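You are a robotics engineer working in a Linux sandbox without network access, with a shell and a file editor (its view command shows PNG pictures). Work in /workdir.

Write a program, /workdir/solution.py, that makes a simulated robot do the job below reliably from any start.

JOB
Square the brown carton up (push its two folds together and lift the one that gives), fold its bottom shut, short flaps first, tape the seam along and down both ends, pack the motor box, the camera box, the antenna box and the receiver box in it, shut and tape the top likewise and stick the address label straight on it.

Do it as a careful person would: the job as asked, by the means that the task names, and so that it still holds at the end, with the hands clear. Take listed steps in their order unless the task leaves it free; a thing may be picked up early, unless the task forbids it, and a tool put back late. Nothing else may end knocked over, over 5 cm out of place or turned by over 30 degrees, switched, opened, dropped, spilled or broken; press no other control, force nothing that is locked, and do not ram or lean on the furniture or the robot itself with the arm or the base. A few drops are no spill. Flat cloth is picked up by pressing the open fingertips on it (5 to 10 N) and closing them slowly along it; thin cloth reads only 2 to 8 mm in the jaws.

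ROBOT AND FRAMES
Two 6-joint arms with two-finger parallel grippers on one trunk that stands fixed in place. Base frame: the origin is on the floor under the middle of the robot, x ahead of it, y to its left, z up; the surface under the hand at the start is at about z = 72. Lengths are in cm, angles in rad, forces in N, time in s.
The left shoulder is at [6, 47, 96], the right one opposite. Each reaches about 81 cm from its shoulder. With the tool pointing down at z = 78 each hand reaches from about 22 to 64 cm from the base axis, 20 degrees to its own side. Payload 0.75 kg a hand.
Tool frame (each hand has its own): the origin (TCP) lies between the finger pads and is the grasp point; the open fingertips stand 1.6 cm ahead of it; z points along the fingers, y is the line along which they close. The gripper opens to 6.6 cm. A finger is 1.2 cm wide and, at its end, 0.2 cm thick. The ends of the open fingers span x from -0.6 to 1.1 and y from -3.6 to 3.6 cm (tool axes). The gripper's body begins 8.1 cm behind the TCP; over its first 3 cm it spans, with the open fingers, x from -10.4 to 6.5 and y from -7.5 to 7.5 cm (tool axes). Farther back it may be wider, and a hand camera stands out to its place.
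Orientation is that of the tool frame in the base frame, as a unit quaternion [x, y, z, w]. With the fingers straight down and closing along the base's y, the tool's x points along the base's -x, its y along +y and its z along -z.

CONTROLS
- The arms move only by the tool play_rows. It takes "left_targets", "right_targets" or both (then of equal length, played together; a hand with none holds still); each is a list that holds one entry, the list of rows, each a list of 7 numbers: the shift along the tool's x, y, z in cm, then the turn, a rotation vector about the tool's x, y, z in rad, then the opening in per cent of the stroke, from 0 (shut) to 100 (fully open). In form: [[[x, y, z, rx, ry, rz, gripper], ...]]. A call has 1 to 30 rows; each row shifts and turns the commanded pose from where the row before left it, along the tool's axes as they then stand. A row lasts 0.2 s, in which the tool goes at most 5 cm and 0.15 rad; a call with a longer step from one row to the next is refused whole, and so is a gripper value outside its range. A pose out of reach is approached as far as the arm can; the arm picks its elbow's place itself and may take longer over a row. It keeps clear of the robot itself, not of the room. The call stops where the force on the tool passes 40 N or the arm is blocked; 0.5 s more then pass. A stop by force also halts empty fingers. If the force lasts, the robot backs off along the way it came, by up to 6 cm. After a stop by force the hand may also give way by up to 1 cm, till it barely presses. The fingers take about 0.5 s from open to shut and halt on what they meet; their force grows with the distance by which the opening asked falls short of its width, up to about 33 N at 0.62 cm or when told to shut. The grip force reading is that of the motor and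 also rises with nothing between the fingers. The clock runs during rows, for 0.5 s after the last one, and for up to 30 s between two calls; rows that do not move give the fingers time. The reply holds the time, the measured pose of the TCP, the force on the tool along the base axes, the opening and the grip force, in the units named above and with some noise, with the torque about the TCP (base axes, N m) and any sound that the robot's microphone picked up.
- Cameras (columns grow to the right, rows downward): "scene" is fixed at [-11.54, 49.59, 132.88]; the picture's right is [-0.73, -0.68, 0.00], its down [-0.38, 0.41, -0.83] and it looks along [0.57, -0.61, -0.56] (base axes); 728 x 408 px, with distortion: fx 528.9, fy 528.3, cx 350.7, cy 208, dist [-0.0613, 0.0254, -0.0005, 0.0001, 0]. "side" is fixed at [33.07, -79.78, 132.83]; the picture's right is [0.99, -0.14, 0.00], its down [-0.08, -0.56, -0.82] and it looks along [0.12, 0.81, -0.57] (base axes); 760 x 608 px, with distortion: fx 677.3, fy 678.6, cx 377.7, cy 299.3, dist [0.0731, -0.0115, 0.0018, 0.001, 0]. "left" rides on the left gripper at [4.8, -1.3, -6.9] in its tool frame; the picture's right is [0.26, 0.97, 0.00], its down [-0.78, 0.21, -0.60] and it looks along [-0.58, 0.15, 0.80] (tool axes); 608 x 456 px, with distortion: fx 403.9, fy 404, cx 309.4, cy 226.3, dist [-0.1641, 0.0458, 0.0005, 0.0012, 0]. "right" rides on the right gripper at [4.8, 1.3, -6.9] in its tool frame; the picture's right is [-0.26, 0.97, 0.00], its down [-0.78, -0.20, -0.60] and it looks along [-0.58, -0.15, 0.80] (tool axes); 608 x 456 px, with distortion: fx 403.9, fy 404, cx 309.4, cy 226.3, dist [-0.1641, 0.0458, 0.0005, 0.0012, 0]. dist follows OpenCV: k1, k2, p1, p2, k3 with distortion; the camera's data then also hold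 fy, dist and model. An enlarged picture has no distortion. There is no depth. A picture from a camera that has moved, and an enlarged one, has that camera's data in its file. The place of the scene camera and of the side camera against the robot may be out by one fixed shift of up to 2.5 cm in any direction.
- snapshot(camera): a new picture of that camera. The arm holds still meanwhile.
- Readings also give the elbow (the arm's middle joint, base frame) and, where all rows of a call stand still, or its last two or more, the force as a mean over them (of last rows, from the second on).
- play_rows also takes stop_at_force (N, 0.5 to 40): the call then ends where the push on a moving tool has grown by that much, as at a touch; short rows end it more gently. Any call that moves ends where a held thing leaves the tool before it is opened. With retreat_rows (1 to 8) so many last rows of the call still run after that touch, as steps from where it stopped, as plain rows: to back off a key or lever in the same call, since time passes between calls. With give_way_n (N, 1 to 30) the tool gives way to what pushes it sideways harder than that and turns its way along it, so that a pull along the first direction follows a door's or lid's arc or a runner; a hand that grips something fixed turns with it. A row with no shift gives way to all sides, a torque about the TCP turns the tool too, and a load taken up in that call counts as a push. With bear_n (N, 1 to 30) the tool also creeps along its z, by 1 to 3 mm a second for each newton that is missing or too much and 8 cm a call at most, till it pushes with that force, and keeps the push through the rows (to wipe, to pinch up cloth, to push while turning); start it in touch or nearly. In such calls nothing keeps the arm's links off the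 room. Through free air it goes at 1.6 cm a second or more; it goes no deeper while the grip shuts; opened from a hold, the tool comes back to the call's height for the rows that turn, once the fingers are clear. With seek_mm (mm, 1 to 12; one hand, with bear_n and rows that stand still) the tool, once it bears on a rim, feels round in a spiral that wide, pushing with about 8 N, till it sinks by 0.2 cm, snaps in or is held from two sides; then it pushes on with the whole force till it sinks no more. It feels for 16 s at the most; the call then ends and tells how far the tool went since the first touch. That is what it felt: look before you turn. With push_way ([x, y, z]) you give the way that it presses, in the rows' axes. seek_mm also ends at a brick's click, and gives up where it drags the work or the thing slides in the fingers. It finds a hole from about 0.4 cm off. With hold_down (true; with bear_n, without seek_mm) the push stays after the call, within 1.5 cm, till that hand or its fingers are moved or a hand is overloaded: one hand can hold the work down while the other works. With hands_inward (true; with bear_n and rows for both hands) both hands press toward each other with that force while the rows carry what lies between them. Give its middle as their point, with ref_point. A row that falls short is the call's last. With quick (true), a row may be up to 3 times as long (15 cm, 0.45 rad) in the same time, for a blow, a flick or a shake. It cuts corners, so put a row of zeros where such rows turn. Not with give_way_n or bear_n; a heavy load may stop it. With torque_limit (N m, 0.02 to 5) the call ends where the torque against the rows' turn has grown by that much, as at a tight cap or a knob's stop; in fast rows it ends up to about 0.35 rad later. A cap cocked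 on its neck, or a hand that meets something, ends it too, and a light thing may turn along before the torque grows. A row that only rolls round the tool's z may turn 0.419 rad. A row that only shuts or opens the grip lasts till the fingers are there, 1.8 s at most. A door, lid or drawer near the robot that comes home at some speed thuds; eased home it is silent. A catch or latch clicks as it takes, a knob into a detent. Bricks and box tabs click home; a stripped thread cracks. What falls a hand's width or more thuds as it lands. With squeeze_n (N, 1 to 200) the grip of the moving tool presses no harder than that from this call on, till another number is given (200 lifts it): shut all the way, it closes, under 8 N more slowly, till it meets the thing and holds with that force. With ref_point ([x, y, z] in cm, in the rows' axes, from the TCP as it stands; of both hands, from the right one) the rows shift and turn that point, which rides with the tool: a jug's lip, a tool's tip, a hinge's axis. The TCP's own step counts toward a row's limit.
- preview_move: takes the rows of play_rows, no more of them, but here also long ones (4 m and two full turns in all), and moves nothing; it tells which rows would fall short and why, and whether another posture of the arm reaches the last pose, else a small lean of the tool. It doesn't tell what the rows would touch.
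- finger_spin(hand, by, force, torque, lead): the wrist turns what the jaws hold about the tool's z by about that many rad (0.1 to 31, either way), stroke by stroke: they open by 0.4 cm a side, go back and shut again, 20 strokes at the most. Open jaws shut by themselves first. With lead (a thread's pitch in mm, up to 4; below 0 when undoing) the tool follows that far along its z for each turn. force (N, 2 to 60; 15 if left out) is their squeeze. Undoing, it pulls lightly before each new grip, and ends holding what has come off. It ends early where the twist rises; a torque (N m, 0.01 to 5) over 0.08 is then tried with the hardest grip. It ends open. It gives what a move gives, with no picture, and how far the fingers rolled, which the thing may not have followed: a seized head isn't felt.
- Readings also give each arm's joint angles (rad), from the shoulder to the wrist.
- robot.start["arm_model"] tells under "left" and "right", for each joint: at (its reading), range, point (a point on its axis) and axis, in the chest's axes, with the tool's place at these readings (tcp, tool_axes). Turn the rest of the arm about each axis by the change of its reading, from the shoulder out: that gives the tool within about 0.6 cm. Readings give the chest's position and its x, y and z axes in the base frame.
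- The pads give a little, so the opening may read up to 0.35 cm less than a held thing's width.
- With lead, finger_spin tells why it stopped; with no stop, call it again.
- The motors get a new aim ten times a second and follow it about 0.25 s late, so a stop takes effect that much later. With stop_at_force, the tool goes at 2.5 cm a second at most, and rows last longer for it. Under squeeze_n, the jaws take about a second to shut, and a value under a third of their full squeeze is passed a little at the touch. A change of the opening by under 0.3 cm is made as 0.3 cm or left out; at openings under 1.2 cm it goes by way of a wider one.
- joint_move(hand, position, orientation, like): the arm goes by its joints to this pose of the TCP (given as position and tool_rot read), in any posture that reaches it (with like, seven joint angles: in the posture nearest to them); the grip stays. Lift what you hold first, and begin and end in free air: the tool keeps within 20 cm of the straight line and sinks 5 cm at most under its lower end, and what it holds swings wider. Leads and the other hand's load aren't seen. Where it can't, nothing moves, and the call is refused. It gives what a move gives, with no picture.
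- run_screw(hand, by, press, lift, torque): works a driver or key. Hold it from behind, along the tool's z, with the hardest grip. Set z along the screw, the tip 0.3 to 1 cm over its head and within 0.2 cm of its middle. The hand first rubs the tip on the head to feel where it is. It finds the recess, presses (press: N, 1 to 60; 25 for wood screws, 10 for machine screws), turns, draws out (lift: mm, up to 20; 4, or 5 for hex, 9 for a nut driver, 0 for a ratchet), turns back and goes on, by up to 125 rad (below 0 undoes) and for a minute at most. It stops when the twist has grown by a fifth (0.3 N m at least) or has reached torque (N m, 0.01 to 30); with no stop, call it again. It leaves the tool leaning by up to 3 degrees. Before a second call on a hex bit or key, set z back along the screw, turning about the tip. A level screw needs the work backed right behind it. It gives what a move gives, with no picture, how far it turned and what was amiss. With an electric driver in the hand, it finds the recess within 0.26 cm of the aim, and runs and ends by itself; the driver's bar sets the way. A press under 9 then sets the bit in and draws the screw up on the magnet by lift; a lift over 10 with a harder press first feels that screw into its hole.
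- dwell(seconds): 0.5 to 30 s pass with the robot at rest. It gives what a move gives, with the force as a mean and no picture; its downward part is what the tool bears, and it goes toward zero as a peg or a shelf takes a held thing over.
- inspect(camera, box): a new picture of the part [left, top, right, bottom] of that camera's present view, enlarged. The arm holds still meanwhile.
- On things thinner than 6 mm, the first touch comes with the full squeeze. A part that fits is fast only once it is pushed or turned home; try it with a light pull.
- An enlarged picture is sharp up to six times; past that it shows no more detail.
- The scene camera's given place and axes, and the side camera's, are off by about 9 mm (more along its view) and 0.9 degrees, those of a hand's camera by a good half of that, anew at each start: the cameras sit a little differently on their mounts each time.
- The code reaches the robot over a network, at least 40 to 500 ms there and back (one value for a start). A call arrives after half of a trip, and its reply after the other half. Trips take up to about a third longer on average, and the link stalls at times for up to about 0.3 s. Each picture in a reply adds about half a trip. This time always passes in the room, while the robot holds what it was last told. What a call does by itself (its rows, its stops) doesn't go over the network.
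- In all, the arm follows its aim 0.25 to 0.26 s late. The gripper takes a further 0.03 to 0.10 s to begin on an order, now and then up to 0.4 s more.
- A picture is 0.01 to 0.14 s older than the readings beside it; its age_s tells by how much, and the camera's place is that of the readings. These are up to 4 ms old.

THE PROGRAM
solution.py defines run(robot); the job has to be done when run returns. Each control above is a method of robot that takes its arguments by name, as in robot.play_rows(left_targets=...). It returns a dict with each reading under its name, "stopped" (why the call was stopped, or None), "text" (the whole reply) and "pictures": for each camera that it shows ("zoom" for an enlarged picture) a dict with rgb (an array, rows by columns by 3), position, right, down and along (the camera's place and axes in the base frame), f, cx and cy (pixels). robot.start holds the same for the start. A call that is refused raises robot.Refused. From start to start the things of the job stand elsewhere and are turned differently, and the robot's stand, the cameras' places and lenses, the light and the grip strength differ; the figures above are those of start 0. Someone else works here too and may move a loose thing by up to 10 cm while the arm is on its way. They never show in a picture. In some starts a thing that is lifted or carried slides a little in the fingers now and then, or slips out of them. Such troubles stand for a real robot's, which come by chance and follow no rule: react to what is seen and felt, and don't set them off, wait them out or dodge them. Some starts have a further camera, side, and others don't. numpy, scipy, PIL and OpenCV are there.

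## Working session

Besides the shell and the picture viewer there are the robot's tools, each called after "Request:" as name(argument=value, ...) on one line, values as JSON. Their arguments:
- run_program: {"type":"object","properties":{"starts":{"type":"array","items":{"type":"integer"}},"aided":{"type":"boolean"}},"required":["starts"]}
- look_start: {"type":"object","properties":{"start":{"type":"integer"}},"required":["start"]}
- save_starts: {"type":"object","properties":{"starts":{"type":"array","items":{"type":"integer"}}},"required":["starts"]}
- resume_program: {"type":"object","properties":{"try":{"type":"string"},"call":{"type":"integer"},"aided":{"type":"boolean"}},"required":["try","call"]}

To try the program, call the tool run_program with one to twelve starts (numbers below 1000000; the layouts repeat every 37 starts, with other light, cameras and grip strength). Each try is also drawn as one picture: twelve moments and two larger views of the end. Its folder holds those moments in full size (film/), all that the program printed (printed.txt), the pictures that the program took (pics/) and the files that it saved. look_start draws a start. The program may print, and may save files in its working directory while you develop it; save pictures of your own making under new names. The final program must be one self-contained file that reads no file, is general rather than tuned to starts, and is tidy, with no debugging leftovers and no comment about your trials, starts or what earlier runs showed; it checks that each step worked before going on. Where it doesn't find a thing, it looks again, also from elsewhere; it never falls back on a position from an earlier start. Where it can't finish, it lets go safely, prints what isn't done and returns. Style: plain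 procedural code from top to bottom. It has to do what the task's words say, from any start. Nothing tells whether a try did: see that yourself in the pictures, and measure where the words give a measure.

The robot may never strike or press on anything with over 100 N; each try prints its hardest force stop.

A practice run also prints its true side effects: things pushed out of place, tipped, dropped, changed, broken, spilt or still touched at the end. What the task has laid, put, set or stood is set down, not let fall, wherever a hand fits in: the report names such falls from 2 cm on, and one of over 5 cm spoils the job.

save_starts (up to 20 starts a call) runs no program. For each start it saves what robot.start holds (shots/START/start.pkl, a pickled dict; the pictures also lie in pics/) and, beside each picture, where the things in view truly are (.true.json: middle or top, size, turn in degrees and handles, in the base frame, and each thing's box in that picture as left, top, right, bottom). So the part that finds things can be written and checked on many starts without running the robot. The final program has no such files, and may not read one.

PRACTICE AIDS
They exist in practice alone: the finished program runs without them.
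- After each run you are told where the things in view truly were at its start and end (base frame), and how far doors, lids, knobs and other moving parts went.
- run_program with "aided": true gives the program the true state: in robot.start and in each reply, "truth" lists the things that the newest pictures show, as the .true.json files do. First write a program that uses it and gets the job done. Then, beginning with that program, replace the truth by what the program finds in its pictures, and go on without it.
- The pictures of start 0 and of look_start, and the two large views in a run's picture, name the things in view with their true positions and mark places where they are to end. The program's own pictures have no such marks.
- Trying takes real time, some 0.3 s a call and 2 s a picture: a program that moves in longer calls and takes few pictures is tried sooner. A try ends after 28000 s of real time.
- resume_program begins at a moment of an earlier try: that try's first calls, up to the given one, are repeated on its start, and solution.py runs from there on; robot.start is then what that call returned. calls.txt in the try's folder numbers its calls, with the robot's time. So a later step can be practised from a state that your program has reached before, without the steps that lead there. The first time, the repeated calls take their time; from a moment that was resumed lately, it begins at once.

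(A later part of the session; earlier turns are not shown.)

```bash
cd /workdir && cat src/6_square.py && cat dev/t20.py
```

```text
# ---------------------------------------------------------------- squaring the carton up

PIVOT, SWING, FRONT_WALL = 11.0, 14.9, 7.6
OVERFOLD = 135


def locate_flat_carton():
    middle = JOB["flat carton"][0]
    locate("carton", lambda views, radius: find_flat_carton(views, middle, radius), HANDS, middle, 46)
    middle, yaw = JOB["flat carton"]
    x, y, _ = middle - FRONT_WALL * heading(yaw)
    JOB["carton"] = dict(x=x, y=y, yaw=yaw, lying=True, shear=2, **UNFOLDED)


def locate_carton(*free):
    """Look at the carton with the free hands; returns its middle and u."""
    middle, axes = carton_frame(JOB["carton"])
    line = None if JOB["carton"]["lying"] else axes[:, 0] * np.sign(-axes[1, 0])
    locate("carton", partial(find_carton, free), [hand for hand in HANDS if not busy(hand)], middle, 42, line)
    return carton_frame(JOB["carton"])[0], heading(JOB["carton"]["yaw"])


def carton_foot():
    """The point of the table under the carton's lowest wall or its bottom, and u."""
    return vec(JOB["carton"]["x"], JOB["carton"]["y"], TABLE), heading(JOB["carton"]["yaw"])


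def stop_pose(foot, u, back=0.0):
    """The left hand's shut fingertips at the left fold of the carton whose lower wall has its middle at `foot`."""
    return foot - (PIVOT + 0.2 + back) * u + 0.15 * Z, frame(u * sin(32) - Z * cos(32), -u)


def right_fold(foot, u, shear):
    return foot + (PIVOT + SWING * cos(shear)) * u + (CARD + SWING * sin(shear)) * Z


def lift_pose(foot, u, shear, back=0.0):
    """The right hand's fingertips side by side, their edges on the right fold."""
    return right_fold(foot, u, shear) + (0.4 + back) * u - 0.55 * Z, frame(-u * sin(24) - Z * cos(24), np.cross(u, Z))


def astride_pose(foot, u, shear, back=0.0, down=0.7):
    """The right hand astride the right fold: one finger on the wall below it and the other on the wall above."""
    tool = frame(-u * sin(28) - Z * cos(28), -u)
    return right_fold(foot, u, shear) + back * u - down * Z + 1.8 * tool[:, 1], tool


def clamp_pose(hand, point, u, roll, tilt, back=0.0):
    """Fingertips on an end wall, on the line through a point; at roll 0 the hand's back camera is up, at 90 away from the robot."""
    s, rolled = SIDE[hand], turn(u, -roll)
    return point + s * (LENGTH / 2 + 0.2 + back) * u, frame(-s * u * cos(tilt) - rolled @ Z * sin(tilt), -s * rolled @ np.cross(Z, u))


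def squaring_room(middle, yaw):
    """How much room the carton and the hands have to square it up at a place."""
    u = heading(yaw)
    foot = middle - FRONT_WALL * u
    folded = carton_faces(dict(x=foot[0], y=foot[1], yaw=yaw, lying=True, shear=OVERFOLD, **UNFOLDED))
    edges = np.linspace(folded, np.roll(folded, 1, axis=1), 9).reshape(-1, 3)
    rooms = [gap(edges, ("table", "carton")),
             clearance("left", [stop_pose(foot, u, 1.5), stop_pose(foot, u, -1)], 0, ("carton",)),
             clearance("right", [lift_pose(foot, u, shear, 1.5) for shear in (2, 20, 50, 88)], 2.4, ("carton",)),
             clearance("right", [astride_pose(foot, u, shear, 2) for shear in (25, 60, 100, OVERFOLD)], 3.6, ("carton",))]
    rooms += [clearance(hand, [clamp_pose(hand, foot + 9.3 * Z, u, 0, 10, back) for back in (0, 2.5)], OPEN, ("carton",)) for hand in HANDS]
    return min(rooms)


def pressing(hand, point, place):
    """The pose in which a hand's shut fingertips bear on a point of the flat carton when that lies at a place."""
    middle, yaw = place
    tip = middle + turn(Z, yaw) @ point
    outward = unit((tip - shoulder(hand)) * (1, 1, 0))
    lean = np.interp(norm(tip - shoulder(hand)), (57, 66), (0, 14))
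    return tip, frame(outward * sin(lean) - Z * cos(lean), np.cross(Z, outward))


def drag(points, places):
    """Slide the flat carton through places; `points` tells for one or both hands where they bear on it."""
    poses = [{hand: pressing(hand, point, place) for hand, point in points.items()} for place in places]
    travel({hand: (inverse(hand, *above(*poses[0][hand], 5)) if hand in points else REST, 0) for hand in HANDS})
    move({hand: at(tip + 1.2 * Z) for hand, (tip, _) in poses[0].items()})
    settle(*points, within=0.4)
    stages = [{hand: at(tip, push=-5 * Z) for hand, (tip, _) in poses[0].items()}] * 2
    for before, after in zip(poses, poses[1:]):
        stages.append({hand: at(tip, tool, push=3 * unit(tip - before[hand][0]) - 5 * Z) for hand, (tip, tool) in after.items()})
    move(*stages, speed=1.2)
    move({hand: at(push=NONE) for hand in points}, {hand: at(*above(*poses[-1][hand], 5)) for hand in points})


def place_flat_carton():
    """Slide the flat carton to where it lies across the robot with room all round."""
    goals = [(vec(x, y, TABLE), yaw) for x in (39.5, 37.5, 41.5) for y in range(-16, -35, -2) for yaw in (-90, -83, -97)]
    rooms = [min(squaring_room(*goal), 3) for goal in goals]
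    for _ in range(6):
        locate_flat_carton()
        middle, yaw = JOB["flat carton"]
        merits = [clear - 0.04 * norm(place - middle) - 0.15 * abs(place[0] - 39.5) - 0.04 * abs(turned + 90)
                  for clear, (place, turned) in zip(rooms, goals)]
        goal, turned = goals[np.argmax(merits)]
        if abs(yaw + 90) < 13 and 35.5 < middle[0] < 46 and squaring_room(middle, yaw) > min(1.5, max(rooms) - 0.7):
            return
        places = [(middle + (goal - middle) * k, yaw + (turned - yaw) * k) for k in np.linspace(0, 1, 7)]
        ways = []
        for point in (vec(-15, v, 0.8) for v in (0, -4.5, 4.5, -9, 9)):
            good = [tip[0] > 31 and clearance("left", [(tip, tool), above(tip, tool, 5)], 0, ("carton",)) > 1
                    for tip, tool in (pressing("left", point, place) for place in places)]
            ways.append(((good + [False]).index(False), point))
        count, point = max(ways, key=lambda way: way[0])
        if count >= 3:
            drag({"left": point, "right": vec(7, 0, 1.15)}, places[:count])
        else:
            toward = goal - middle if norm(goal - middle) > 3 else 4 * Y
            drag({"right": vec(1, 0, 1.15)}, [(middle + toward * k, yaw) for k in (0, 0.2, 1)])
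    raise Trouble("the flat carton does not slide to where there is room")


def open_carton():
    """Push the two folds together and lift the right one till the walls stand upright; returns whether it gave.

    It gives only when the fingertips bear on the cut edge of the card, so their height is taken from a touch on the table.
    """
    foot, u = carton_foot()
    starts = {"left": stop_pose(foot, u, 0.9), "right": lift_pose(foot, u, 2, 1.3)}
    reach({hand: at(*above(*start, 7), opening) for (hand, start), opening in zip(starts.items(), (0, 2.4))})
    move({hand: at(tip + 1.5 * Z) for hand, (tip, _) in starts.items()})
    settle(*HANDS)
    move({hand: at(tip - 0.45 * Z) for hand, (tip, _) in starts.items()}, speed=0.6)
    stop, start = (tip + (pose(hand)[0] - tip) * Z for hand, (tip, _) in starts.items())
    rise = 0.16
    for _ in range(4):
        move({"left": at(stop + 0.05 * Z, push=NONE), "right": at(start + rise * Z, push=NONE)}, {"right": at(start + rise * Z - 0.7 * u)})
        settle("right", within=0.06)
        move({"right": at(start + rise * Z - 3 * u)}, {"left": at(push=3 * u), "right": at(push=-3 * u)}, speed=0.6)
        error = (pose("right")[0] - start)[2] - 0.24
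        if abs(error) < 0.11:
            break
        rise -= 0.8 * error
    span = norm(pose("right")[0] - pose("left")[0])
    nose = pose("right")[0] - 0.6 * u - right_fold(foot, u, 2)

    def stages(shears, forces):
        tips = [right_fold(foot, u, shear) + nose for shear in shears]
        return [{"left": at(push=force * u), "right": at(tip, push=force * unit(stop - tip))} for tip, force in zip(tips, forces)]

    move(*stages((2, 6, 12, 18, 24, 32, 40), (10, 14, 15, 12, 9, 6, 4)), speed=0.7)
    gave = 1.1 < span - norm(pose("right")[0] - pose("left")[0]) < 3.6
    if gave:
        move(*stages(range(48, 89, 8), [4] * 6), *stages(range(80, 23, -8), [1] * 8), speed=1.3)
    else:
        move(*stages((30, 15, 4), (3, 3, 1)), speed=1.3)
    move({hand: at(aim(hand)[0] + 2.5 * SIDE[hand] * u + Z, push=NONE) for hand in HANDS})
    return gave


def raise_carton():
    """Push the half-open carton upright against the left hand and bear down on it with the right."""
    (foot, u), shear = carton_foot(), JOB["carton"]["shear"]
    reach({"left": at(*above(*stop_pose(foot, u, 1), 7), 0), "right": at(*above(*astride_pose(foot, u, shear, 2), 6), 3.6)})
    move({"left": at(stop_pose(foot, u, 0.7)[0] + 1.5 * Z), "right": at(*above(*astride_pose(foot, u, shear, 2), 1))})
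    settle(*HANDS)
    foot = foot - 0.5 * u
    move({"left": at(*stop_pose(foot, u, 0.2), push=-2 * Z), "right": at(*astride_pose(foot, u, shear, 2))}, speed=0.7)
    move(*[{"left": at(push=3 * u - 2 * Z), "right": at(*astride_pose(foot, u, angle, -0.3), push=-4 * u - 2 * Z)}
           for angle in np.linspace(shear, 88, 8)], speed=1.1)
    move({"left": at(push=NONE), "right": at(*astride_pose(foot, u, 88, -0.3, 0.9), push=-2 * u - 10 * Z)}, speed=0.6)
    shift("left", -8 * u + 14 * Z)
    set_carton(x=foot[0], y=foot[1], shear=88)


def overfold_carton():
    """Fold the carton over the other way, so that it springs back nearer to square."""
    if JOB["carton"]["shear"] < 70:
        raise_carton()
    else:
        (foot, u), shear = carton_foot(), JOB["carton"]["shear"]
        reach({"right": at(*above(*astride_pose(foot, u, shear, 1.5), 4), 3.6)})
        move({"right": at(*astride_pose(foot, u, shear, 0.6, 0))}, {"right": at(*astride_pose(foot, u, shear, 0.3, 0.5), push=-8 * Z)}, speed=0.8)
    (foot, u), shear = carton_foot(), JOB["carton"]["shear"]
    over = [at(*astride_pose(foot, u, angle, np.interp(angle, (88, 120), (0, 1)), 0.6), push=-np.interp(angle, (88, 120), (9, 4)) * Z)
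            for angle in np.linspace(shear + 3, OVERFOLD, 10)]
    back = [at(*astride_pose(foot, u, angle, 1.4 + (OVERFOLD - angle) / 30, 0.8 - (OVERFOLD - angle) / 40), push=NONE)
            for angle in range(OVERFOLD - 5, 84, -10)]
    move(*[{"right": target} for target in over + [at(push=-14 * Z)] + back + [at(back[-1][0] + 5 * u + 3 * Z)]], speed=1.4)
    set_carton(shear=85)


def open_up():
    for _ in range(5):
        place_flat_carton()
        if open_carton():
            return set_carton(shear=30)
    raise Trouble("the carton's fold does not give")


def square_up():
    for _ in range(9):
        locate_carton("shear")
        if JOB["carton"]["shear"] > 87:
            return
        overfold_carton()
    raise Trouble("the carton does not stay square")


exec(open("bench.py").read().replace("from ld import *",open("ld.py").read()).replace("if __name__","if 0 and __name__"))
import functools
bad=0
def move(*st,**k):
    for s in st:
        for h,t in s.items():
            if t[0] is None: continue
            q=inverse(h,*t[:2]); L[h].append((-9,-9,0) if q is None else (ease(h,q),room(h,q,4,('carton',)),np.degrees(np.arcsin(-t[1][2,2]))))
reach=lambda s: move(s); settle=lambda *a,**k:0; twlog=lambda *a:0
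for s,b in ((0,(39,-10)),(4,(38,-10)),(7,(37,-10)),(12,(37,-14)),(20,(37,-17))):
  world(s); choose_bench(); print(s,JOB['bench'])
  for under in (0,90):
    for yaw,dx in ((-275,-1.5),(-173,0),(-179,-1),(-179,1.5)):
        L={h:[] for h in HANDS}; JOB['carton']=CART(JOB['bench'][0]+dx,JOB['bench'][1],yaw,near=90,far=90,left=95,right=95,under=under)
        twist_carton(wrap(-90-yaw-30)+30,5); print('   ',under,yaw,*['%s e%.2f r%.1f t%.0f-%.0f'%(h[0],*np.min(L[h],0)[:2],L[h][0][2],L[h][-1][2]) for h in HANDS],end=' |')
    print()
```

```bash
cd /workdir && cat src/1_core.py
```

```text
"""Put up a flat carton, tape its bottom, pack four boxes, tape its top and label it.

Lengths are in cm and forces in N. A hand's pose is (place of the fingertips, tool axes as columns).
On the carton, u runs along the seam toward the right hand and v across it, away from the robot.
"""
import itertools
import re
from functools import partial

import cv2
import numpy as np
from scipy.optimize import least_squares, minimize
from scipy.spatial import cKDTree
from scipy.spatial.transform import Rotation

HANDS = ("left", "right")
OTHER = {"left": "right", "right": "left"}
SIDE = {"left": -1.0, "right": 1.0}
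X, Y, Z = np.eye(3)
NONE = np.zeros(3)

TABLE = 72.0
DECK, DECK_FRONT = 83.3, 20.0
OPEN, TIP = 6.6, 1.6
UPPER_ARM, FOREARM, HAND_LENGTH, KINK = 30.58, 30.0, 21.58, 0.1962
LOWEST = np.array([-1.5, -1.815, 0.035, -3.054, -1.833, -3.054])
HIGHEST = np.array([1.8, 1.222, 3.107, 3.054, 2.199, 3.054])
STIFFNESS = np.array([66, 250, 290, 25, 100, 5]) * 100.0
FRICTION = np.array([0.0015, 0.0115, 0.0095, 0.004, 0.005, 0.003])
FLANGE = np.array([[0.0, 0, 1], [0, 1, 0], [-1, 0, 0]])
REST = np.array([0.25, -0.35, 1.9, 0.0, 1.3, 0.25])

LINK = {}    # the robot and its last reply
ARM = {}     # for each hand: its aim, its calibration and what it holds
WORLD = {}   # for each thing: the blocks (middle, axes, half sizes) that the arms keep clear of
JOB = {}     # where the things were last seen and how far the work has got


class Trouble(Exception):
    """A step did not go as planned."""


# ---------------------------------------------------------------- geometry

def vec(*values):
    return np.array(values, float)


def unit(v):
    return v / np.linalg.norm(v)


def norm(v):
    return float(np.linalg.norm(v))


def sin(degrees):
    return np.sin(np.radians(degrees))


def cos(degrees):
    return np.cos(np.radians(degrees))


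def heading(degrees):
    return vec(cos(degrees), sin(degrees), 0)


def bearing(v):
    return float(np.degrees(np.arctan2(v[1], v[0])))


def wrap(degrees, period=360):
    return (degrees + period / 2) % period - period / 2


def turn(axis, degrees):
    return cv2.Rodrigues(unit(axis) * np.radians(degrees))[0]


def turn_of(axes):
    return Rotation.from_matrix(axes).as_rotvec()


def frame(along, closing):
    """Tool axes with the fingers pointing `along` and closing about the way of `closing`."""
    z = unit(along)
    y = unit(closing - z * (closing @ z))
    return np.column_stack([np.cross(y, z), y, z])


def block(middle, axes, size):
    return np.asarray(middle, float), axes, np.asarray(size, float) / 2


def corners(part):
    middle, axes, half = part
    return middle + (np.array(list(itertools.product((-1, 1), repeat=3))) * half) @ axes.T


def skin(low, high, step=1.3):
    """Points on the faces of an upright block."""
    lines = [np.linspace(a, b, int((b - a) / step) + 2) for a, b in zip(low, high)]
    points = np.stack(np.meshgrid(*lines), -1).reshape(-1, 3)
    return points[(np.isclose(points, low) | np.isclose(points, high)).any(1)]


def distance(points, part):
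    middle, axes, half = part
    beyond = np.abs((points - middle) @ axes) - half
    return np.linalg.norm(np.maximum(beyond, 0), axis=-1) + np.minimum(beyond.max(-1), 0)


# ---------------------------------------------------------------- the arms

def shoulder(hand):
    return vec(6, -47 * SIDE[hand], 96)


def about(axis, angle):
    return cv2.Rodrigues(axis * angle)[0]


def chain(hand, q):
    """The fingertips, the tool's axes, and a point and the axis of each joint."""
    s, base = SIDE[hand], shoulder(hand)
    waist = about(Z, s * q[0])
    elbow = base + waist @ about(Y, q[1] + KINK) @ Z * UPPER_ARM
    forearm = waist @ about(Y, q[1] + q[2] - np.pi / 2)
    wrist = elbow + FOREARM * forearm[:, 0]
    rolled = forearm @ about(X, s * q[3])
    flange = rolled @ about(Y, q[4]) @ about(X, s * q[5])
    points = np.array([base, base, elbow, wrist, wrist, wrist])
    axes = np.array([s * Z, waist[:, 1], waist[:, 1], s * forearm[:, 0], rolled[:, 1], s * flange[:, 0]])
    return wrist + HAND_LENGTH * flange[:, 0], flange @ FLANGE, points, axes


def forward(hand, q):
    return chain(hand, q)[:2]


def levers(hand, q, point=NONE):
    """How a point of the tool moves and how the tool turns with each joint."""
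    tip, tool, points, axes = chain(hand, q)
    return np.cross(axes, tip + tool @ point - points).T, axes.T


def inverse(hand, tip, tool, near=None):
    """Joint angles for a pose, or None where it lies out of reach or past a joint's limit."""
    s = SIDE[hand]
    wrist = tip - HAND_LENGTH * tool[:, 2] - shoulder(hand)
    reach, radius = norm(wrist), np.hypot(wrist[0], wrist[1])
    if not 10 < reach < UPPER_ARM + FOREARM - 0.4:
        return None
    waist = np.arctan2(wrist[1], wrist[0])
    lift = np.arctan2(radius, wrist[2]) - np.arccos((UPPER_ARM**2 + reach**2 - FOREARM**2) / (2 * UPPER_ARM * reach))
    dip = np.arctan2(UPPER_ARM * np.cos(lift) - wrist[2], radius - UPPER_ARM * np.sin(lift))
    m = (about(Z, waist) @ about(Y, dip)).T @ tool @ FLANGE.T
    q = vec(s * waist, lift - KINK, dip - lift + KINK + np.pi / 2, s * np.arctan2(m[1, 0], -m[2, 0]),
            np.arccos(np.clip(m[0, 0], -1, 1)), s * np.arctan2(m[0, 1], m[0, 2]))
    jumps = near is not None and np.abs(q - near).max() > 1.2
    return None if jumps or (q < LOWEST + 0.05).any() or (q > HIGHEST - 0.05).any() else q


def ease(hand, q):
    """How far a posture stays from the limits of reach, of the joints and of a straight wrist."""
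    stretch = UPPER_ARM + FOREARM - norm(chain(hand, q)[2][3] - shoulder(hand))
    return min((q - LOWEST).min(), (HIGHEST - q).min(), q[4] - 0.1, stretch / 10)


def effort(q0, q1):
    return norm((q1 - q0) * (1, 1, 1, 0.4, 0.4, 0.25))


def read_pose(hand):
    reply = LINK["reply"]
    tool = Rotation.from_quat(reply[hand + "_tool_rot"]).as_matrix()
    return np.array(reply[hand + "_position"]) + TIP * tool[:, 2], tool


def read_joints(hand):
    return np.array(LINK["reply"][hand + "_joint angles"])[[0, 1, 3, 4, 5, 6]]


def joints(hand):
    return read_joints(hand) + ARM[hand]["offset"]


def pose(hand):
    return forward(hand, joints(hand))


def aim(hand):
    return forward(hand, ARM[hand]["q"])


def width(hand):
    return LINK["reply"][hand + "_width"]


def lag(hand):
    return ARM[hand]["q"] - joints(hand)


def busy(hand):
    return ARM[hand]["load"] is not None or ARM[hand]["push"].any()


def connect(robot):
    LINK.update(robot=robot, reply=robot.start, heard=[])
    WORLD["table"] = [block((0, 0, TABLE - 20), np.eye(3), (400, 400, 40))]
    WORLD["deck"] = [block((DECK_FRONT - 25, 0, DECK - 10), np.eye(3), (50, 130, 20))]
    for hand in HANDS:
        ARM[hand] = dict(offset=np.zeros(6), mount=np.zeros(6), bias=np.zeros(6), friction=FRICTION.copy(), trails=[],
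                         opening=min(width(hand), OPEN), load=None, holds=None, point=NONE)
        anchor(hand)


def anchor(hand):
    """After a stop the robot takes the measured pose for its aim; follow suit."""
    ARM[hand].update(sent=read_pose(hand), q=joints(hand), way=np.zeros(6), trim=np.zeros(6), push=NONE)


# ---------------------------------------------------------------- keeping clear

def hand_shape(hand, opening):
    """The convex parts of a hand as points in the tool's axes, from the fingertips."""
    fingers = [np.array([(x * min(0.55 + 0.33 * d, 2.9), s * (opening / 2 + y), -d)
                         for d in np.arange(0, 9.4, 0.77) for x in (-1, 0, 1) for y in (0.05 * d, min(0.2 + 0.4 * d, 2.55))])
               for s in (-1, 1)]
    lens = 1.3 * SIDE[hand]
    return fingers + [skin((-2, -7.5, -11.9), (2, 7.5, -9.3), 1.6), skin((3.5, lens - 1.2, -10.6), (6.5, lens + 1.2, -8.9)),
                      skin((-12, -2.3, -15.6), (-6.5, 2.3, -10.9), 1.9), skin((-4.3, -3, -23), (2, 3, -11), 2.5)]


SHAPES = {}
LIMB = skin((-2.5, -2.8, -3), (2.5, 2.8, 30), 3)


def body(hand, q, opening):
    """The convex parts of an arm, with what it holds, as points in the base frame."""
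    key = hand, round(opening * 4) / 4
    if key not in SHAPES:
        SHAPES[key] = hand_shape(*key)
    tip, tool, points, axes = chain(hand, q)
    load = ARM[hand]["load"]
    parts = [tip + part @ tool.T for part in SHAPES[key]] + [points[2] + LIMB @ frame(points[3] - points[2], axes[1]).T]
    return parts if load is None else parts + [tip + load @ tool.T]


def gap(points, but=()):
    """The least distance from points to the table, the robot's deck and the things, but for those named."""
    parts = [part for name, parts in WORLD.items() if name not in but for part in parts]
    return min(distance(points, part).min() for part in parts)


def room(hand, q, opening, but=()):
    return gap(np.vstack(body(hand, q, opening)), but)


def above(tip, tool, rise):
    """A pose on the way out from a pose: half upward, half backward."""
    return tip + rise * unit(Z - tool[:, 2]), tool


def clearance(hand, poses, opening, but):
    """The least room that a hand has in some poses; far below zero where it cannot take one of them."""
    qs = [inverse(hand, tip, tool) for tip, tool in poses]
    if any(q is None or ease(hand, q) < 0.06 for q in qs) or np.abs(np.diff(qs, axis=0)).max(initial=0) > 1:
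        return -99.0
    if min(part[:, 2].min() for part in body(hand, qs[0], opening)[2:]) < TABLE + 0.7:
        return -99.0
    return min(room(hand, q, opening, (*but, "table")) for q in qs)


def apart(qs, openings):
    left, right = (np.vstack(body(hand, qs[hand], openings[hand])) for hand in HANDS)
    return min(cKDTree(left).query(right, distance_upper_bound=9)[0].min(), 9)


def between(hand, q0, q1, step=4.4, swing=0.13):
    """Postures on the way from q0 to q1, with no more than one row between any two."""
    count = 1
    while True:
        qs = [q0 + (q1 - q0) * k / count for k in range(count + 1)]
        poses = [forward(hand, q) for q in qs]
        worst = max(max(norm(a[0] - b[0]) / step, norm(a[1] - b[1]) / 1.414 / swing) for a, b in zip(poses, poses[1:]))
        if worst <= 1:
            return qs[1:]
        count = int(count * worst) + 1


def detours(hand, q):
    """Postures that lie above a posture, or back from it."""
    tip, tool = forward(hand, q)
    home = unit((shoulder(hand) - tip) * (1, 1, 0))
    shifts = [7 * Z, 5 * Z - 6 * tool[:, 2], 14 * Z, 12 * Z + 10 * home, 22 * Z + 8 * home]
    found = [inverse(hand, tip + shift, tool, q) for shift in shifts]
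    return [q] + [other for other in found if other is not None]


def route(hand, goal, opening, around=None):
    """A free way from the present aim to a posture; `around` is where the other arm stands, if it counts."""
    start, other = ARM[hand]["q"], OTHER[hand]
    wide = max(opening, ARM[hand]["opening"])

    def clearance(q):
        gap = 9 if around is None else apart({hand: q, other: around[0]}, {hand: wide, other: around[1]})
        return min(room(hand, q, wide), gap - 1)

    ends = [(forward(hand, q)[0], clearance(q) - 0.4) for q in (start, goal)]
    legs = {}

    def free(q):
        tip = forward(hand, q)[0]
        return clearance(q) >= min([2.2] + [gap + 0.2 * norm(tip - place) for place, gap in ends])

    def leg(a, b):
        key = a.tobytes(), b.tobytes()
        if key not in legs:
            qs = between(hand, a, b) if norm(a - b) > 1e-6 else []
            legs[key] = qs if all(free(q) for q in qs[1::2] + qs[::2]) else None
        return legs[key]

    ways = []
    for a, b in itertools.product(detours(hand, start), detours(hand, goal)):
        high = (a + b) / 2 - vec(0, 0.45, 0.1, 0, 0, 0)
        ways += [[start, a, b, goal], [start, a, high, b, goal], [start, a, REST, b, goal]]
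    for way in sorted(ways, key=lambda way: sum(map(effort, way, way[1:]))):
        if all(leg(a, b) is not None for a, b in zip(way, way[1:])):
            return [q for a, b in zip(way, way[1:]) for q in leg(a, b)] or [goal]
    return None


# ---------------------------------------------------------------- moving

def row(hand, q, opening, push):
    """The next row of play_rows, led ahead by the joints' friction and by the force that is wanted."""
    arm = ARM[hand]
    arm["way"] = np.clip(arm["way"] + (q - arm["q"]) / 0.002, -1, 1)
    lead = arm["bias"] + arm["trim"] + arm["friction"] * arm["way"] + levers(hand, q, arm["point"])[0].T @ push / STIFFNESS
    tip, tool = forward(hand, q - arm["offset"] + lead)
    was_tip, was_tool = arm["sent"]
    shift = was_tool.T @ (tip - TIP * tool[:, 2] - was_tip + TIP * was_tool[:, 2])
    swing = turn_of(was_tool.T @ tool)
    share = min(1, 4.95 / max(norm(shift), 1e-6), 0.149 / max(norm(swing), 1e-6))
    tool = was_tool @ cv2.Rodrigues(share * swing)[0]
    tip = was_tip - TIP * was_tool[:, 2] + was_tool @ shift * share + TIP * tool[:, 2]
    arm.update(q=q, opening=opening, push=push, sent=(tip, tool))
    return [float(x) for x in (*share * shift, *share * swing, np.clip(opening / OPEN, 0, 1) * 100)]


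def play(tracks, **options):
    """Play lists of (joint angles, opening, force) for one or both hands."""
    count = max(len(track) for track in tracks.values())
    tracks = {hand: tracks.get(hand) or [(ARM[hand]["q"], ARM[hand]["opening"], ARM[hand]["push"])] for hand in HANDS}
    done = repeats = 0
    while done < count:
        steps = range(done, min(done + 30, count))
        rows = {hand + "_targets": [[row(hand, *track[min(k, len(track) - 1)]) for k in steps]] for hand, track in tracks.items()}
        reply = LINK["reply"] = LINK["robot"].play_rows(**rows, **options)
        LINK["heard"] += [line for line in reply["text"].split("\n") if line.startswith("heard")]
        short = [hand for hand in HANDS if any(key.startswith(hand + " hand out of reach") for key in reply)]
        astray = [hand for hand in short if norm(pose(hand)[0] - aim(hand)[0]) > 1.3 or ARM[hand]["push"].any()]
        for hand in HANDS if reply["stopped"] else short:
            anchor(hand)
        if astray:
            raise Trouble(f"the {astray[0]} hand fell short of its way")
        if not reply["stopped"]:
            done += len(steps)
            continue
        carrying = any(ARM[hand]["load"] is not None and hand in reply["stopped"] for hand in HANDS)
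        at = re.search(r"row (\d+)", reply["stopped"])
        repeats += 1
        if "held thing" not in reply["stopped"] or carrying or not at or repeats > 5:
            raise Trouble(reply["stopped"])
        done += int(at[1]) - 1


def straight(hand, q, targets, counts):
    """Rows along straight lines through targets (tip, tool, opening, force), or None where one is out of reach."""
    track = []
    for (tip0, tool0, _, push0), (tip1, tool1, opening, push1), count in zip(targets, targets[1:], counts):
        swing = turn_of(tool0.T @ tool1)
        for k in np.arange(1, count + 1) / count:
            q = inverse(hand, tip0 + (tip1 - tip0) * k, tool0 @ cv2.Rodrigues(swing * k)[0], q)
            if q is None:
                return None
            track.append((q, opening, push0 + (push1 - push0) * k))
    return track


def at(tip=None, tool=None, opening=None, push=None):
    """A target; what is left out stays as it is."""
    return tip, tool, opening, push


def move(*stages, speed=3.0, swing=0.11):
    """Go straight through stages, each a target for one or both hands, at so many cm and rad a row."""
    hands = [hand for hand in HANDS if any(hand in stage for stage in stages)]
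    targets = {hand: [(*aim(hand), ARM[hand]["opening"], ARM[hand]["push"])] for hand in hands}
    counts = []
    for stage in stages:
        most = 0
        for hand in hands:
            old = targets[hand][-1]
            new = tuple(was if wanted is None else wanted for was, wanted in zip(old, stage.get(hand, at())))
            targets[hand].append(new)
            most = max(most, norm(new[0] - old[0]) / speed, norm(turn_of(old[1].T @ new[1])) / swing, norm(new[3] - old[3]) / 3)
        counts.append(int(most) + 1)
    tracks = {hand: straight(hand, ARM[hand]["q"], targets[hand], counts) for hand in hands}
    if any(track is None for track in tracks.values()):
        raise Trouble("a straight move leaves the arm's reach")
    play(tracks)


def go(hand, *target, speed=3.0, swing=0.11, **named):
    move({hand: at(*target, **named)}, speed=speed, swing=swing)


def shift(hand, by, **named):
    go(hand, aim(hand)[0] + by, **named)


def grip(hand, opening, rows=3):
    move(*[{hand: at(opening=opening)}] * rows)


def squeeze(hand, force):
    """Shut a hand, and from now on grip with no more than a force."""
    play({hand: [(ARM[hand]["q"], 0, ARM[hand]["push"])] * 6}, squeeze_n=force)


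def release(hand, opening):
    ARM[hand].update(load=None, holds=None, point=NONE)
    grip(hand, opening)


def learn(hand):
    """Update the model of how far each joint trails its command, from a move in free air."""
    arm = ARM[hand]
    trail = lag(hand) + arm["bias"] + arm["friction"] * arm["way"]
    arm["trails"] = arm["trails"][-39:] + [(arm["way"].copy(), trail)]
    ways, trails = (np.array(column) for column in zip(*arm["trails"]))
    for j in range(6):
        good = (np.abs(ways[:, j]) > 0.99) & (np.abs(trails[:, j]) < 0.06)
        terms = np.vstack([np.column_stack([np.ones(good.sum()), ways[good, j]]), 0.8 * np.eye(2)])
        bias, friction = np.linalg.lstsq(terms, np.r_[trails[good, j], 0, 0.8 * FRICTION[j]], rcond=None)[0]
        arm["bias"][j], arm["friction"][j] = bias, max(friction, 0.4 * FRICTION[j])


def travel(goals):
    """Bring hands through free air to postures; goals maps a hand to (joint angles, opening)."""
    if any(q is None for q, _ in goals.values()):
        raise Trouble("a pose is out of reach")
    now = {hand: (ARM[hand]["q"], ARM[hand]["opening"]) for hand in HANDS}
    plans = []
    if len(goals) == 2:
        ways = {hand: route(hand, *goals[hand]) for hand in HANDS}
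        if all(ways.values()):
            need = min([3.5] + [apart(*({hand: end[hand][i] for hand in HANDS} for i in (0, 1))) - 0.5 for end in (now, goals)])
            openings = {hand: goals[hand][1] for hand in HANDS}
            steps = range(max(len(way) for way in ways.values()))
            if all(apart({hand: way[min(k, len(way) - 1)] for hand, way in ways.items()}, openings) >= need for k in steps):
                plans = [ways]
    for order in itertools.permutations(goals):
        if not plans:
            places = dict(now)
            for hand in order:
                plans.append({hand: route(hand, *goals[hand], places[OTHER[hand]])})
                places[hand] = goals[hand]
            plans = plans if all(way for plan in plans for way in plan.values()) else []
    if not plans:
        raise Trouble("no free way for the arms")
    for ways in plans:
        tracks = {}
        for hand, way in ways.items():
            ARM[hand]["trim"] = np.zeros(6)
            before = way[-2] if len(way) > 1 else ARM[hand]["q"]
            tracks[hand] = [(q, goals[hand][1], NONE) for q in way[:-1] + [0.3 * before + 0.7 * way[-1], way[-1]]]
        play(tracks)
        for hand in ways:
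            if norm(pose(hand)[0] - aim(hand)[0]) > 4:
                anchor(hand)
                raise Trouble(f"the {hand} hand did not get where it was sent")
            if ARM[hand]["load"] is None:
                learn(hand)


def reach(targets):
    """Travel to targets (tip, tool, opening)."""
    travel({hand: (inverse(hand, tip, tool), ARM[hand]["opening"] if opening is None else opening)
            for hand, (tip, tool, opening, _) in targets.items()})


def settle(*hands, within=0.2):
    """In free air, trim the commands till the hands stand where they are meant to."""
    for _ in range(3):
        tracks = {}
        for hand in hands:
            arm, error = ARM[hand], lag(hand)
            reaches = levers(hand, arm["q"], arm["point"])[0]
            if norm(reaches @ error) > within or np.abs(error).max() > 0.025:
                matters = (np.linalg.norm(reaches, axis=0) * np.abs(error) > within / 3) | (np.abs(error) > 0.012)
                arm["trim"] = np.clip(arm["trim"] + 0.85 * error * matters, -0.07, 0.07)
                back = matters & (error * arm["way"] < 0)
                arm["way"] = np.where(back, 0.6 * np.sign(error), arm["way"])
                tracks[hand] = [(arm["q"], arm["opening"], arm["push"])]
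        if not tracks:
            return
        play(tracks)
```

```bash
cd /workdir && cat src/8_flaps.py src/9_tape.py src/9c_job.py
```

```text
# ---------------------------------------------------------------- the flaps

def flap_axes(outward, angle):
    """The way along a flap from its hinge and the normal of its outer face."""
    return Z * cos(angle) - outward * sin(angle), outward * cos(angle) + Z * sin(angle)


def spring(stiffness, angle, lever):
    """The force with which a flap that is folded for the first time pushes back."""
    return stiffness * np.radians(0.425 * abs(angle) + 5.4) / lever


def short_flap_stage(middle, u, angle, off=0.0, rise=0.0):
    """Each hand's inner finger on a short flap; past the level, the outer finger closes on the wall and pinches the fold."""
    v, stage = np.cross(Z, u), {}
    opening = OPEN if angle <= 90 else np.clip(4.8 * sin(angle) - 0.3 * cos(angle) + np.interp(angle, (100, 125), (1.6, 0.3)), 1.2, OPEN)
    force = spring(50, angle, 4.8) if angle > -5 and not off else 0
    for hand in HANDS:
        along, normal = flap_axes(SIDE[hand] * u, angle)
        tip = middle + SIDE[hand] * (11.2 + opening / 2) * u + 3.5 * v + (5.25 + rise) * Z + 4.8 * along + (0.3 + off) * normal
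        stage[hand] = at(tip, frame(v * sin(25) - Z * cos(25), -u), opening, -force * (normal if angle < 90 else Z * sin(angle)))
    return stage


def fold_short_flaps(middle, u):
    """Fold both short flaps right in, so that they spring back to about level."""
    stage = partial(short_flap_stage, middle, u)
    reach(stage(-20, 2, 2))
    move(stage(-20, 1))
    settle(*HANDS)
    move(*[stage(angle) for angle in range(-17, 169, 5)], *[{hand: at(*target[:2], 0, NONE) for hand, target in stage(175).items()}] * 4)
    move(*[{hand: at(opening=4.6, push=NONE) for hand in HANDS}] * 3)
    move(stage(100, 1), stage(60, 3), stage(60, 3, 8), speed=1.5)
    set_carton(left=95, right=95)


def long_flap_target(hand, top, u, way, angle, opening, moment=0.0, off=0.0, rise=0.0):
    """A hand that comes down along the seam and bends its long flap inward (way 1) or outward (-1) with a fingertip.

    Open, it stands astride the flap. The two hands push in one line, so that the carton neither slides nor twists.
    """
    outward, inward = SIDE[hand] * np.cross(Z, u), -SIDE[hand] * u
    along, normal = flap_axes(way * outward, way * angle)
    tip = 7.65 * outward + 5.4 * along
    if way * angle < 0:
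        tip, normal = 7.65 * outward + LONG_FLAP * along - 2.2 * Z, way * outward
    tip += (0.4 + off) * normal - way * opening / 2 * outward + (0.4 - np.interp(angle, (20, 60), (0, 1)) * (opening > 0)) * inward + rise * Z
    return at(top + tip, frame((0.8 + 0.15 * way) * inward - Z, outward), opening, -moment / 5.4 * normal)


def bend_long_flaps(top, u, end, astride=True):
    """Bend both long flaps at once to an angle; they spring back about half way."""
    way, starts = np.sign(end), vec(JOB["carton"]["near"], JOB["carton"]["far"])

    def stage(share, moment=0.0, off=0.0, rise=0.0):
        angles = starts + share * (end - starts)
        openings = np.interp(way * angles, (5, 35), (4.6, 2.5)) * astride
        return {hand: long_flap_target(hand, top, u, way, angle, opening, moment, off, rise) for hand, angle, opening in zip(HANDS, angles, openings)}

    reach(stage(0, 0, 1.7, 6))
    move(stage(0, 0, 1.7), speed=1.5)
    settle(*HANDS, within=0.3)
    for k in range(4): move(*[stage(share, np.interp(share, (0, 0.3, 0.9, 1), (0, 25, 33, 33 if astride else 48))) for share in np.linspace(k/4, (k+1)/4, 6)], speed=1); flog(end)
    move(stage(0.9), stage(0.55, 0, 0.5), stage(0.5, 0, 0.8, 6), speed=1.2)
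    set_carton(near=0.55 * end, far=0.55 * end)


def lift_off(hand, by):
    tip = aim(hand)[0]
    move({hand: at(tip + 0.5 * Z, push=NONE)}, {hand: at(tip + by)}, speed=2)


def fold_flaps():
    """Fold the short flaps and then the long ones, till the pictures show all four folded."""
    for _ in range(6):
        middle, u = centre_carton(*FLAPS)
        near, right, far, left = (JOB["carton"][flap] for flap in FLAPS)
        if min(near, far) > 39:
            return
        if min(left, right) < 60 and max(near, far) < 20:
            fold_short_flaps(middle, u)
        elif min(near, far) < 18:
            bend_long_flaps(middle + 5.5 * Z, u, 60)
        else:
            bend_long_flaps(middle + 5.5 * Z, u, 90, astride=False)
    raise Trouble("the flaps do not stay folded")


def hold_flaps(top, u):
    """Press both long flaps down near the left end, with one of the left hand's fingers on each."""
    tool, point = frame(u - Z, -np.cross(Z, u)), top - 8 * u
    reach({"left": at(point + 9 * Z, tool, OPEN)})
    go("left", point + 5 * Z)
    settle("left")
    move({"left": at(point + 3 * Z, push=-3 * Z)}, *[{"left": at(point + 0.2 * Z, opening=5, push=-16 * Z)}] * 2, speed=0.7)
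    set_carton(near=90, far=90)
    if not -1.3 < (pose("left")[0] - top)[2] < 1.2:
        raise Trouble("the long flaps do not lie flat")
# ---------------------------------------------------------------- taping

GRASP, NOSE, ROLLER = vec(-7.7, -1.6, -0.3), vec(15.4, -1.6, -2.4), vec(14.4, -5.05, 0)
HANDLE = np.vstack([point + 0.5 * (CIRCLE * cos(slope) + Z * sin(slope)) for slope in (-90, -45, 0, 45, 90)
                    for point in corners(block((-8.55, -1.6, 0), np.eye(3), (11.6, 1.1, 2.4)))]
                   + [corners(block((-2.2, -1.6, 0), np.eye(3), (0.5, 3.2, 4)))])


def locate_gun():
    middle = JOB["gun"][0]
    return locate("tape gun", lambda views, radius: find_gun(views, middle, radius), ["right"], middle, 36)


def gun_arc(place, angle=0, tilt=0, slide=0):
    """The hand on the handle, with the fingers tilted toward the gun's nose, while the gun stands on that at an angle.

    While it is still low, a gun that lies far away slides to where the arm can stand it upright.
    """
    axes = turn(Z, place[1])
    nose = place[0] + axes @ NOSE
    nose = nose - axes[:, 0] * min(angle / 28, 1) * max(0, norm((nose - shoulder("right"))[:2]) - 53)
    return nose + axes @ turn(Y, angle) @ (GRASP - slide * X - NOSE), axes @ turn(Y, -tilt) @ frame(-Z, Y)


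def hung_gun(swivel, slide, depth):
    """The gun's origin and axes in the tool's axes; at a swivel of 0 it is in line with the fingers."""
    axes = turn(Y, swivel) @ np.column_stack([Z, Y, -X])
    return depth * X - axes @ (GRASP - slide * X), axes


def note_gun(*hung):
    origin, axes = hung_gun(*hung)
    load = np.vstack([middle + skin(-half, half, 2) @ axes.T for middle, _, half in gun_parts(origin, axes)])
    ARM["right"].update(load=load, holds=("gun",), point=origin + axes @ ROLLER)
    JOB["hung"] = hung


def take_gun():
    """Take the gun by its handle and lift it in a light grip, so that it swivels till it hangs from the fingers."""
    views = locate_gun()
    tip, tool = gun_arc(JOB["gun"])
    reach({"right": at(tip + 7 * Z, tool, 4.5)})
    seen = JOB["gun"][0]
    if not find_gun(views + [picture("right")], seen, 3) or norm(JOB["gun"][0] - seen) > 2:
        raise Trouble("the tape gun is no longer where it was")
    tip, tool = gun_arc(JOB["gun"])
    go("right", tip + 3.5 * Z, tool)
    settle("right")
    go("right", tip, speed=1.2)
    squeeze("right", 8)
    check_gun()
    note_gun(-2, 0.8, 0.9)
    WORLD.pop("gun", None)
    move(*[{"right": at(*gun_arc(JOB["gun"], angle, angle / 11))} for angle in range(10, 91, 10)], speed=1.5)
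    shift("right", 0.8 * Z)
    squeeze("right", 200)
    shift("right", 4 * Z - 3 * heading(JOB["gun"][1]), speed=1.5)
    check_gun()


def measure_gun():
    """See by the outline of its handle how the gun hangs between the fingers."""
    check_gun()
    view, (tip, tool) = picture("right"), pose("right")
    view["hidden"][:] = False
    red = (tint(view, "red") > 0.3) & (np.linalg.norm((shade(view) - ARM["right"]["white"])[..., :2], axis=-1) > 0.4)
    count, patches, stats, _ = cv2.connectedComponentsWithStats(cv2.erode(red.astype(np.uint8), None))
    if count < 2:
        raise Trouble("the tape gun's handle is not to be seen")
    patch = cv2.dilate((patches == 1 + stats[1:, cv2.CC_STAT_AREA].argmax()).astype(np.uint8), None)
    view["handle"] = cv2.fillConvexPoly(np.full(red.shape, -1, np.float32), cv2.convexHull(cv2.findNonZero(patch)), 1)

    def model(swivel, slide, depth, aside):
        origin, axes = hung_gun(swivel, slide, depth)
        return [("handle", [tip + (origin + aside * Y + HANDLE @ axes.T) @ tool.T])]

    (swivel, slide, depth, _), quality = fit([view], model, (*JOB["hung"], 0), (2, 0.4, 0.3, 0.2))
    print('   hung', vec(swivel, slide, depth, quality))
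    if quality < 0.7 or not -11 < swivel < 12:
        raise Trouble("the tape gun does not hang as it should")
    note_gun(swivel, slide + 0.6, depth)


def check_gun():
    if not 1.5 < width("right") < 3:
        raise Trouble("the right hand does not hold the tape gun")


def lay_gun_down():
    """Stand the gun on its nose where it came from and lower its handle."""
    home, (swivel, slide, _) = JOB["gun home"], JOB["hung"]
    arc = [gun_arc(home, 58 * share, (32 + swivel) * share, slide) for share in np.linspace(1, 0, 7)]
    reach({"right": at(arc[0][0] + 6 * Z, arc[0][1])})
    move(*[{"right": at(*target)} for target in arc], speed=1.3)
    release("right", 4.5)
    shift("right", 8 * Z)
    JOB["gun"], WORLD["gun"] = home, gun_parts(home[0], turn(Z, home[1]))


def roller_pose(point, u, lean):
    """The right hand's pose that puts the middle of the roller at a point, with the gun leaning along u."""
    axes = turn(np.cross(Z, u), lean) @ np.column_stack([-Z, -u, np.cross(Z, u)])
    tool = axes @ hung_gun(*JOB["hung"])[1].T
    return point - tool @ ARM["right"]["point"], tool


def run_tape(top, u):
    """Roll tape from the middle of the seam over the right end and down it, and cut it off."""
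    def roller(along, rise, lean, push=NONE):
        return {"right": at(*roller_pose(top + along * u + rise * Z, u, lean), push=push)}

    reach(roller(24, 5, 10))
    measure_gun()
    move(roller(6, 5, 25), roller(-2, 3, 25))
    settle("right")
    move(*[roller(-2, 0.6, 25, -4 * Z)] * 2, speed=0.5); see('down')
    (tip, tool), (swivel, slide, depth) = pose("right"), JOB["hung"]
    note_gun(swivel, slide + ((tip + tool @ ARM["right"]["point"] - top)[2] - 1.2) / cos(25), depth); print('  slide',vec(*JOB['hung']))
    move(roller(-2, 1.2, 25, -7 * Z))
    move(roller(9, 1.2, 33, -7 * Z), speed=0.8); see('edge')
    move(roller(11, 1.1, 38, -3 * Z), speed=0.8, swing=0.06)
    move(roller(13.2, 0.8, 46), speed=0.8, swing=0.06)
    move(roller(13.8, -1, 62), speed=0.8, swing=0.06)
    move(roller(12.5, -1, 62, -3 * u), {**roller(11.5, -0.4, 62, -7 * u), "left": at(push=3 * u - 20 * Z)}, speed=0.4); see('w2')
    move(roller(11.5, -5.4, 64, -7 * u), speed=0.4); see('tab')
    move({**roller(12.5, -5.6, 64, -3 * u), "left": at(push=-16 * Z)})
    move(*[roller(12.5 + out, -5.6, lean, -3 * u) for out, lean in ((0, 50), (0.05, 40), (0.5, 30))], speed=1.2, swing=0.06)
    move(roller(22, -5.6, 30), speed=0.8); see('off')
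    move(roller(22, 3, 20))


def shows_tape(top, u, view):
    """Whether the right half of the seam and the end below it differ in colour from the card on both sides."""
    v, colours = np.cross(Z, u), shade(view)[..., :2]
    colours[view["hidden"][::2, ::2]] = np.nan
    for middle, way in [(top + along * u, u) for along in (0, 5, 9)] + [(top + LENGTH / 2 * u - down * Z, 0.5 * Z) for down in (1.6, 3.4)]:
        patch = middle + np.stack(np.meshgrid(*[np.linspace(-1, 1, 7)] * 2), -1) @ (way, v)
        pixels = [(project(view, patch + across * v) / 2).astype(np.float32) for across in (0, -5.3, 5.3)]
        strip, *sides = (np.median(cv2.remap(colours, where, None, cv2.INTER_NEAREST, borderValue=(np.nan,) * 2), axis=(0, 1)) for where in pixels)
        contrasts = [norm(strip - side) for side in sides if np.isfinite(strip - side).all()]
        print('   contrast', np.round(contrasts, 2))
        if min(contrasts, default=0) < 0.045:
            return False
    return (view["eye"] - top) @ u > LENGTH / 2 + 6


def tape_half():
    """Tape the right half of the seam and down the right end."""
    middle, u = centre_carton(*FLAPS)
    top = middle + 5.5 * Z
    hold_flaps(top, u)
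    take_gun()
    run_tape(top, u)
    lift_off("left", 5 * Z)
    lay_gun_down()
    locate("tape", lambda views, _: shows_tape(top, u, views[0]), ["right"], top + 6 * u, 34, u)


# ---------------------------------------------------------------- the job

def back_off(hand):
    """Take a hand a little way out of where it is, by the first straight move that is in reach."""
    tip, tool = aim(hand)
    for way in (unit(Z - tool[:, 2]), Z, -tool[:, 2], unit(shoulder(hand) + 20 * Z - tip)):
        if straight(hand, ARM[hand]["q"], [(tip, tool, 0, NONE), (tip + 10 * way, tool, 0, NONE)], [6]):
            return go(hand, tip + 10 * way, speed=1.5)


def note_loss(hand):
    """Where a thing has left a hand, expect it below that hand."""
    name, tip = ARM[hand]["holds"][0], pose(hand)[0]
    if name in BOXES:
        JOB[name] = vec(*tip[:2], DECK if tip[0] < DECK_FRONT else TABLE), 0
    ARM[hand].update(load=None, holds=None, point=NONE)


def let_go():
    """Take the pressure off, back both hands away and put down what they hold."""
    for hand in HANDS:
        if ARM[hand]["holds"] and width(hand) < 1.5:
            note_loss(hand)
    loose = {hand: at(opening=min(width(hand) + 2, OPEN) if ARM[hand]["load"] is None else None, push=NONE) for hand in HANDS}
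    move(loose, loose, loose)
    for hand in HANDS:
        back_off(hand)
    for hand in HANDS:
        if ARM[hand]["holds"] == ("gun",):
            lay_gun_down()
        elif ARM[hand]["holds"]:
            put_on_deck(hand)


def attempt(step, *args):
    """Do a step; where it goes wrong, get the hands clear and begin it again."""
    for tries_left in (3, 2, 1, 0):
        try:
            return step(*args)
        except (Trouble, LINK["robot"].Refused) as trouble:
            print(f"{step.__name__.replace('_', ' ')}: {trouble}")
            if step is not let_go:
                attempt(let_go)
            if not tries_left:
                raise Trouble(trouble) from None


def make_room():
    attempt(look_round)
    JOB["gun home"] = JOB["gun"]
    while names := [name for name in BOXES if JOB[name][0][2] == TABLE]:
        attempt(park_box, max(names, key=lambda name: best_grasp(name, JOB[name])[0]))


def put_carton_up():
    attempt(open_up)
    attempt(square_up)
    choose_bench()
    attempt(stand_up)


def tape_seam():
    attempt(tape_half)
    swap_ends()
    attempt(tape_half)


def pack_boxes():
    attempt(turn_over)
    for name in PACKING:
        attempt(pack_box, name)


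def run(robot):
    connect(robot)
    shut = partial(attempt, fold_flaps)
    steps = [("finding the things", make_room), ("squaring the carton up", put_carton_up), ("folding its bottom shut", shut),
             ("taping the bottom", tape_seam), ("packing the boxes", pack_boxes), ("shutting the top", shut),
             ("taping the top", tape_seam), ("sticking the label on", partial(attempt, stick_label))]
    try:
        while steps:
            steps[0][1]()
            del steps[0]
        attempt(travel, {hand: (REST, OPEN) for hand in HANDS})
    except Trouble as trouble:
        print(f"Stopped, because {trouble}. Not done: {', '.join(name for name, _ in steps) or 'going to rest'}.")
```

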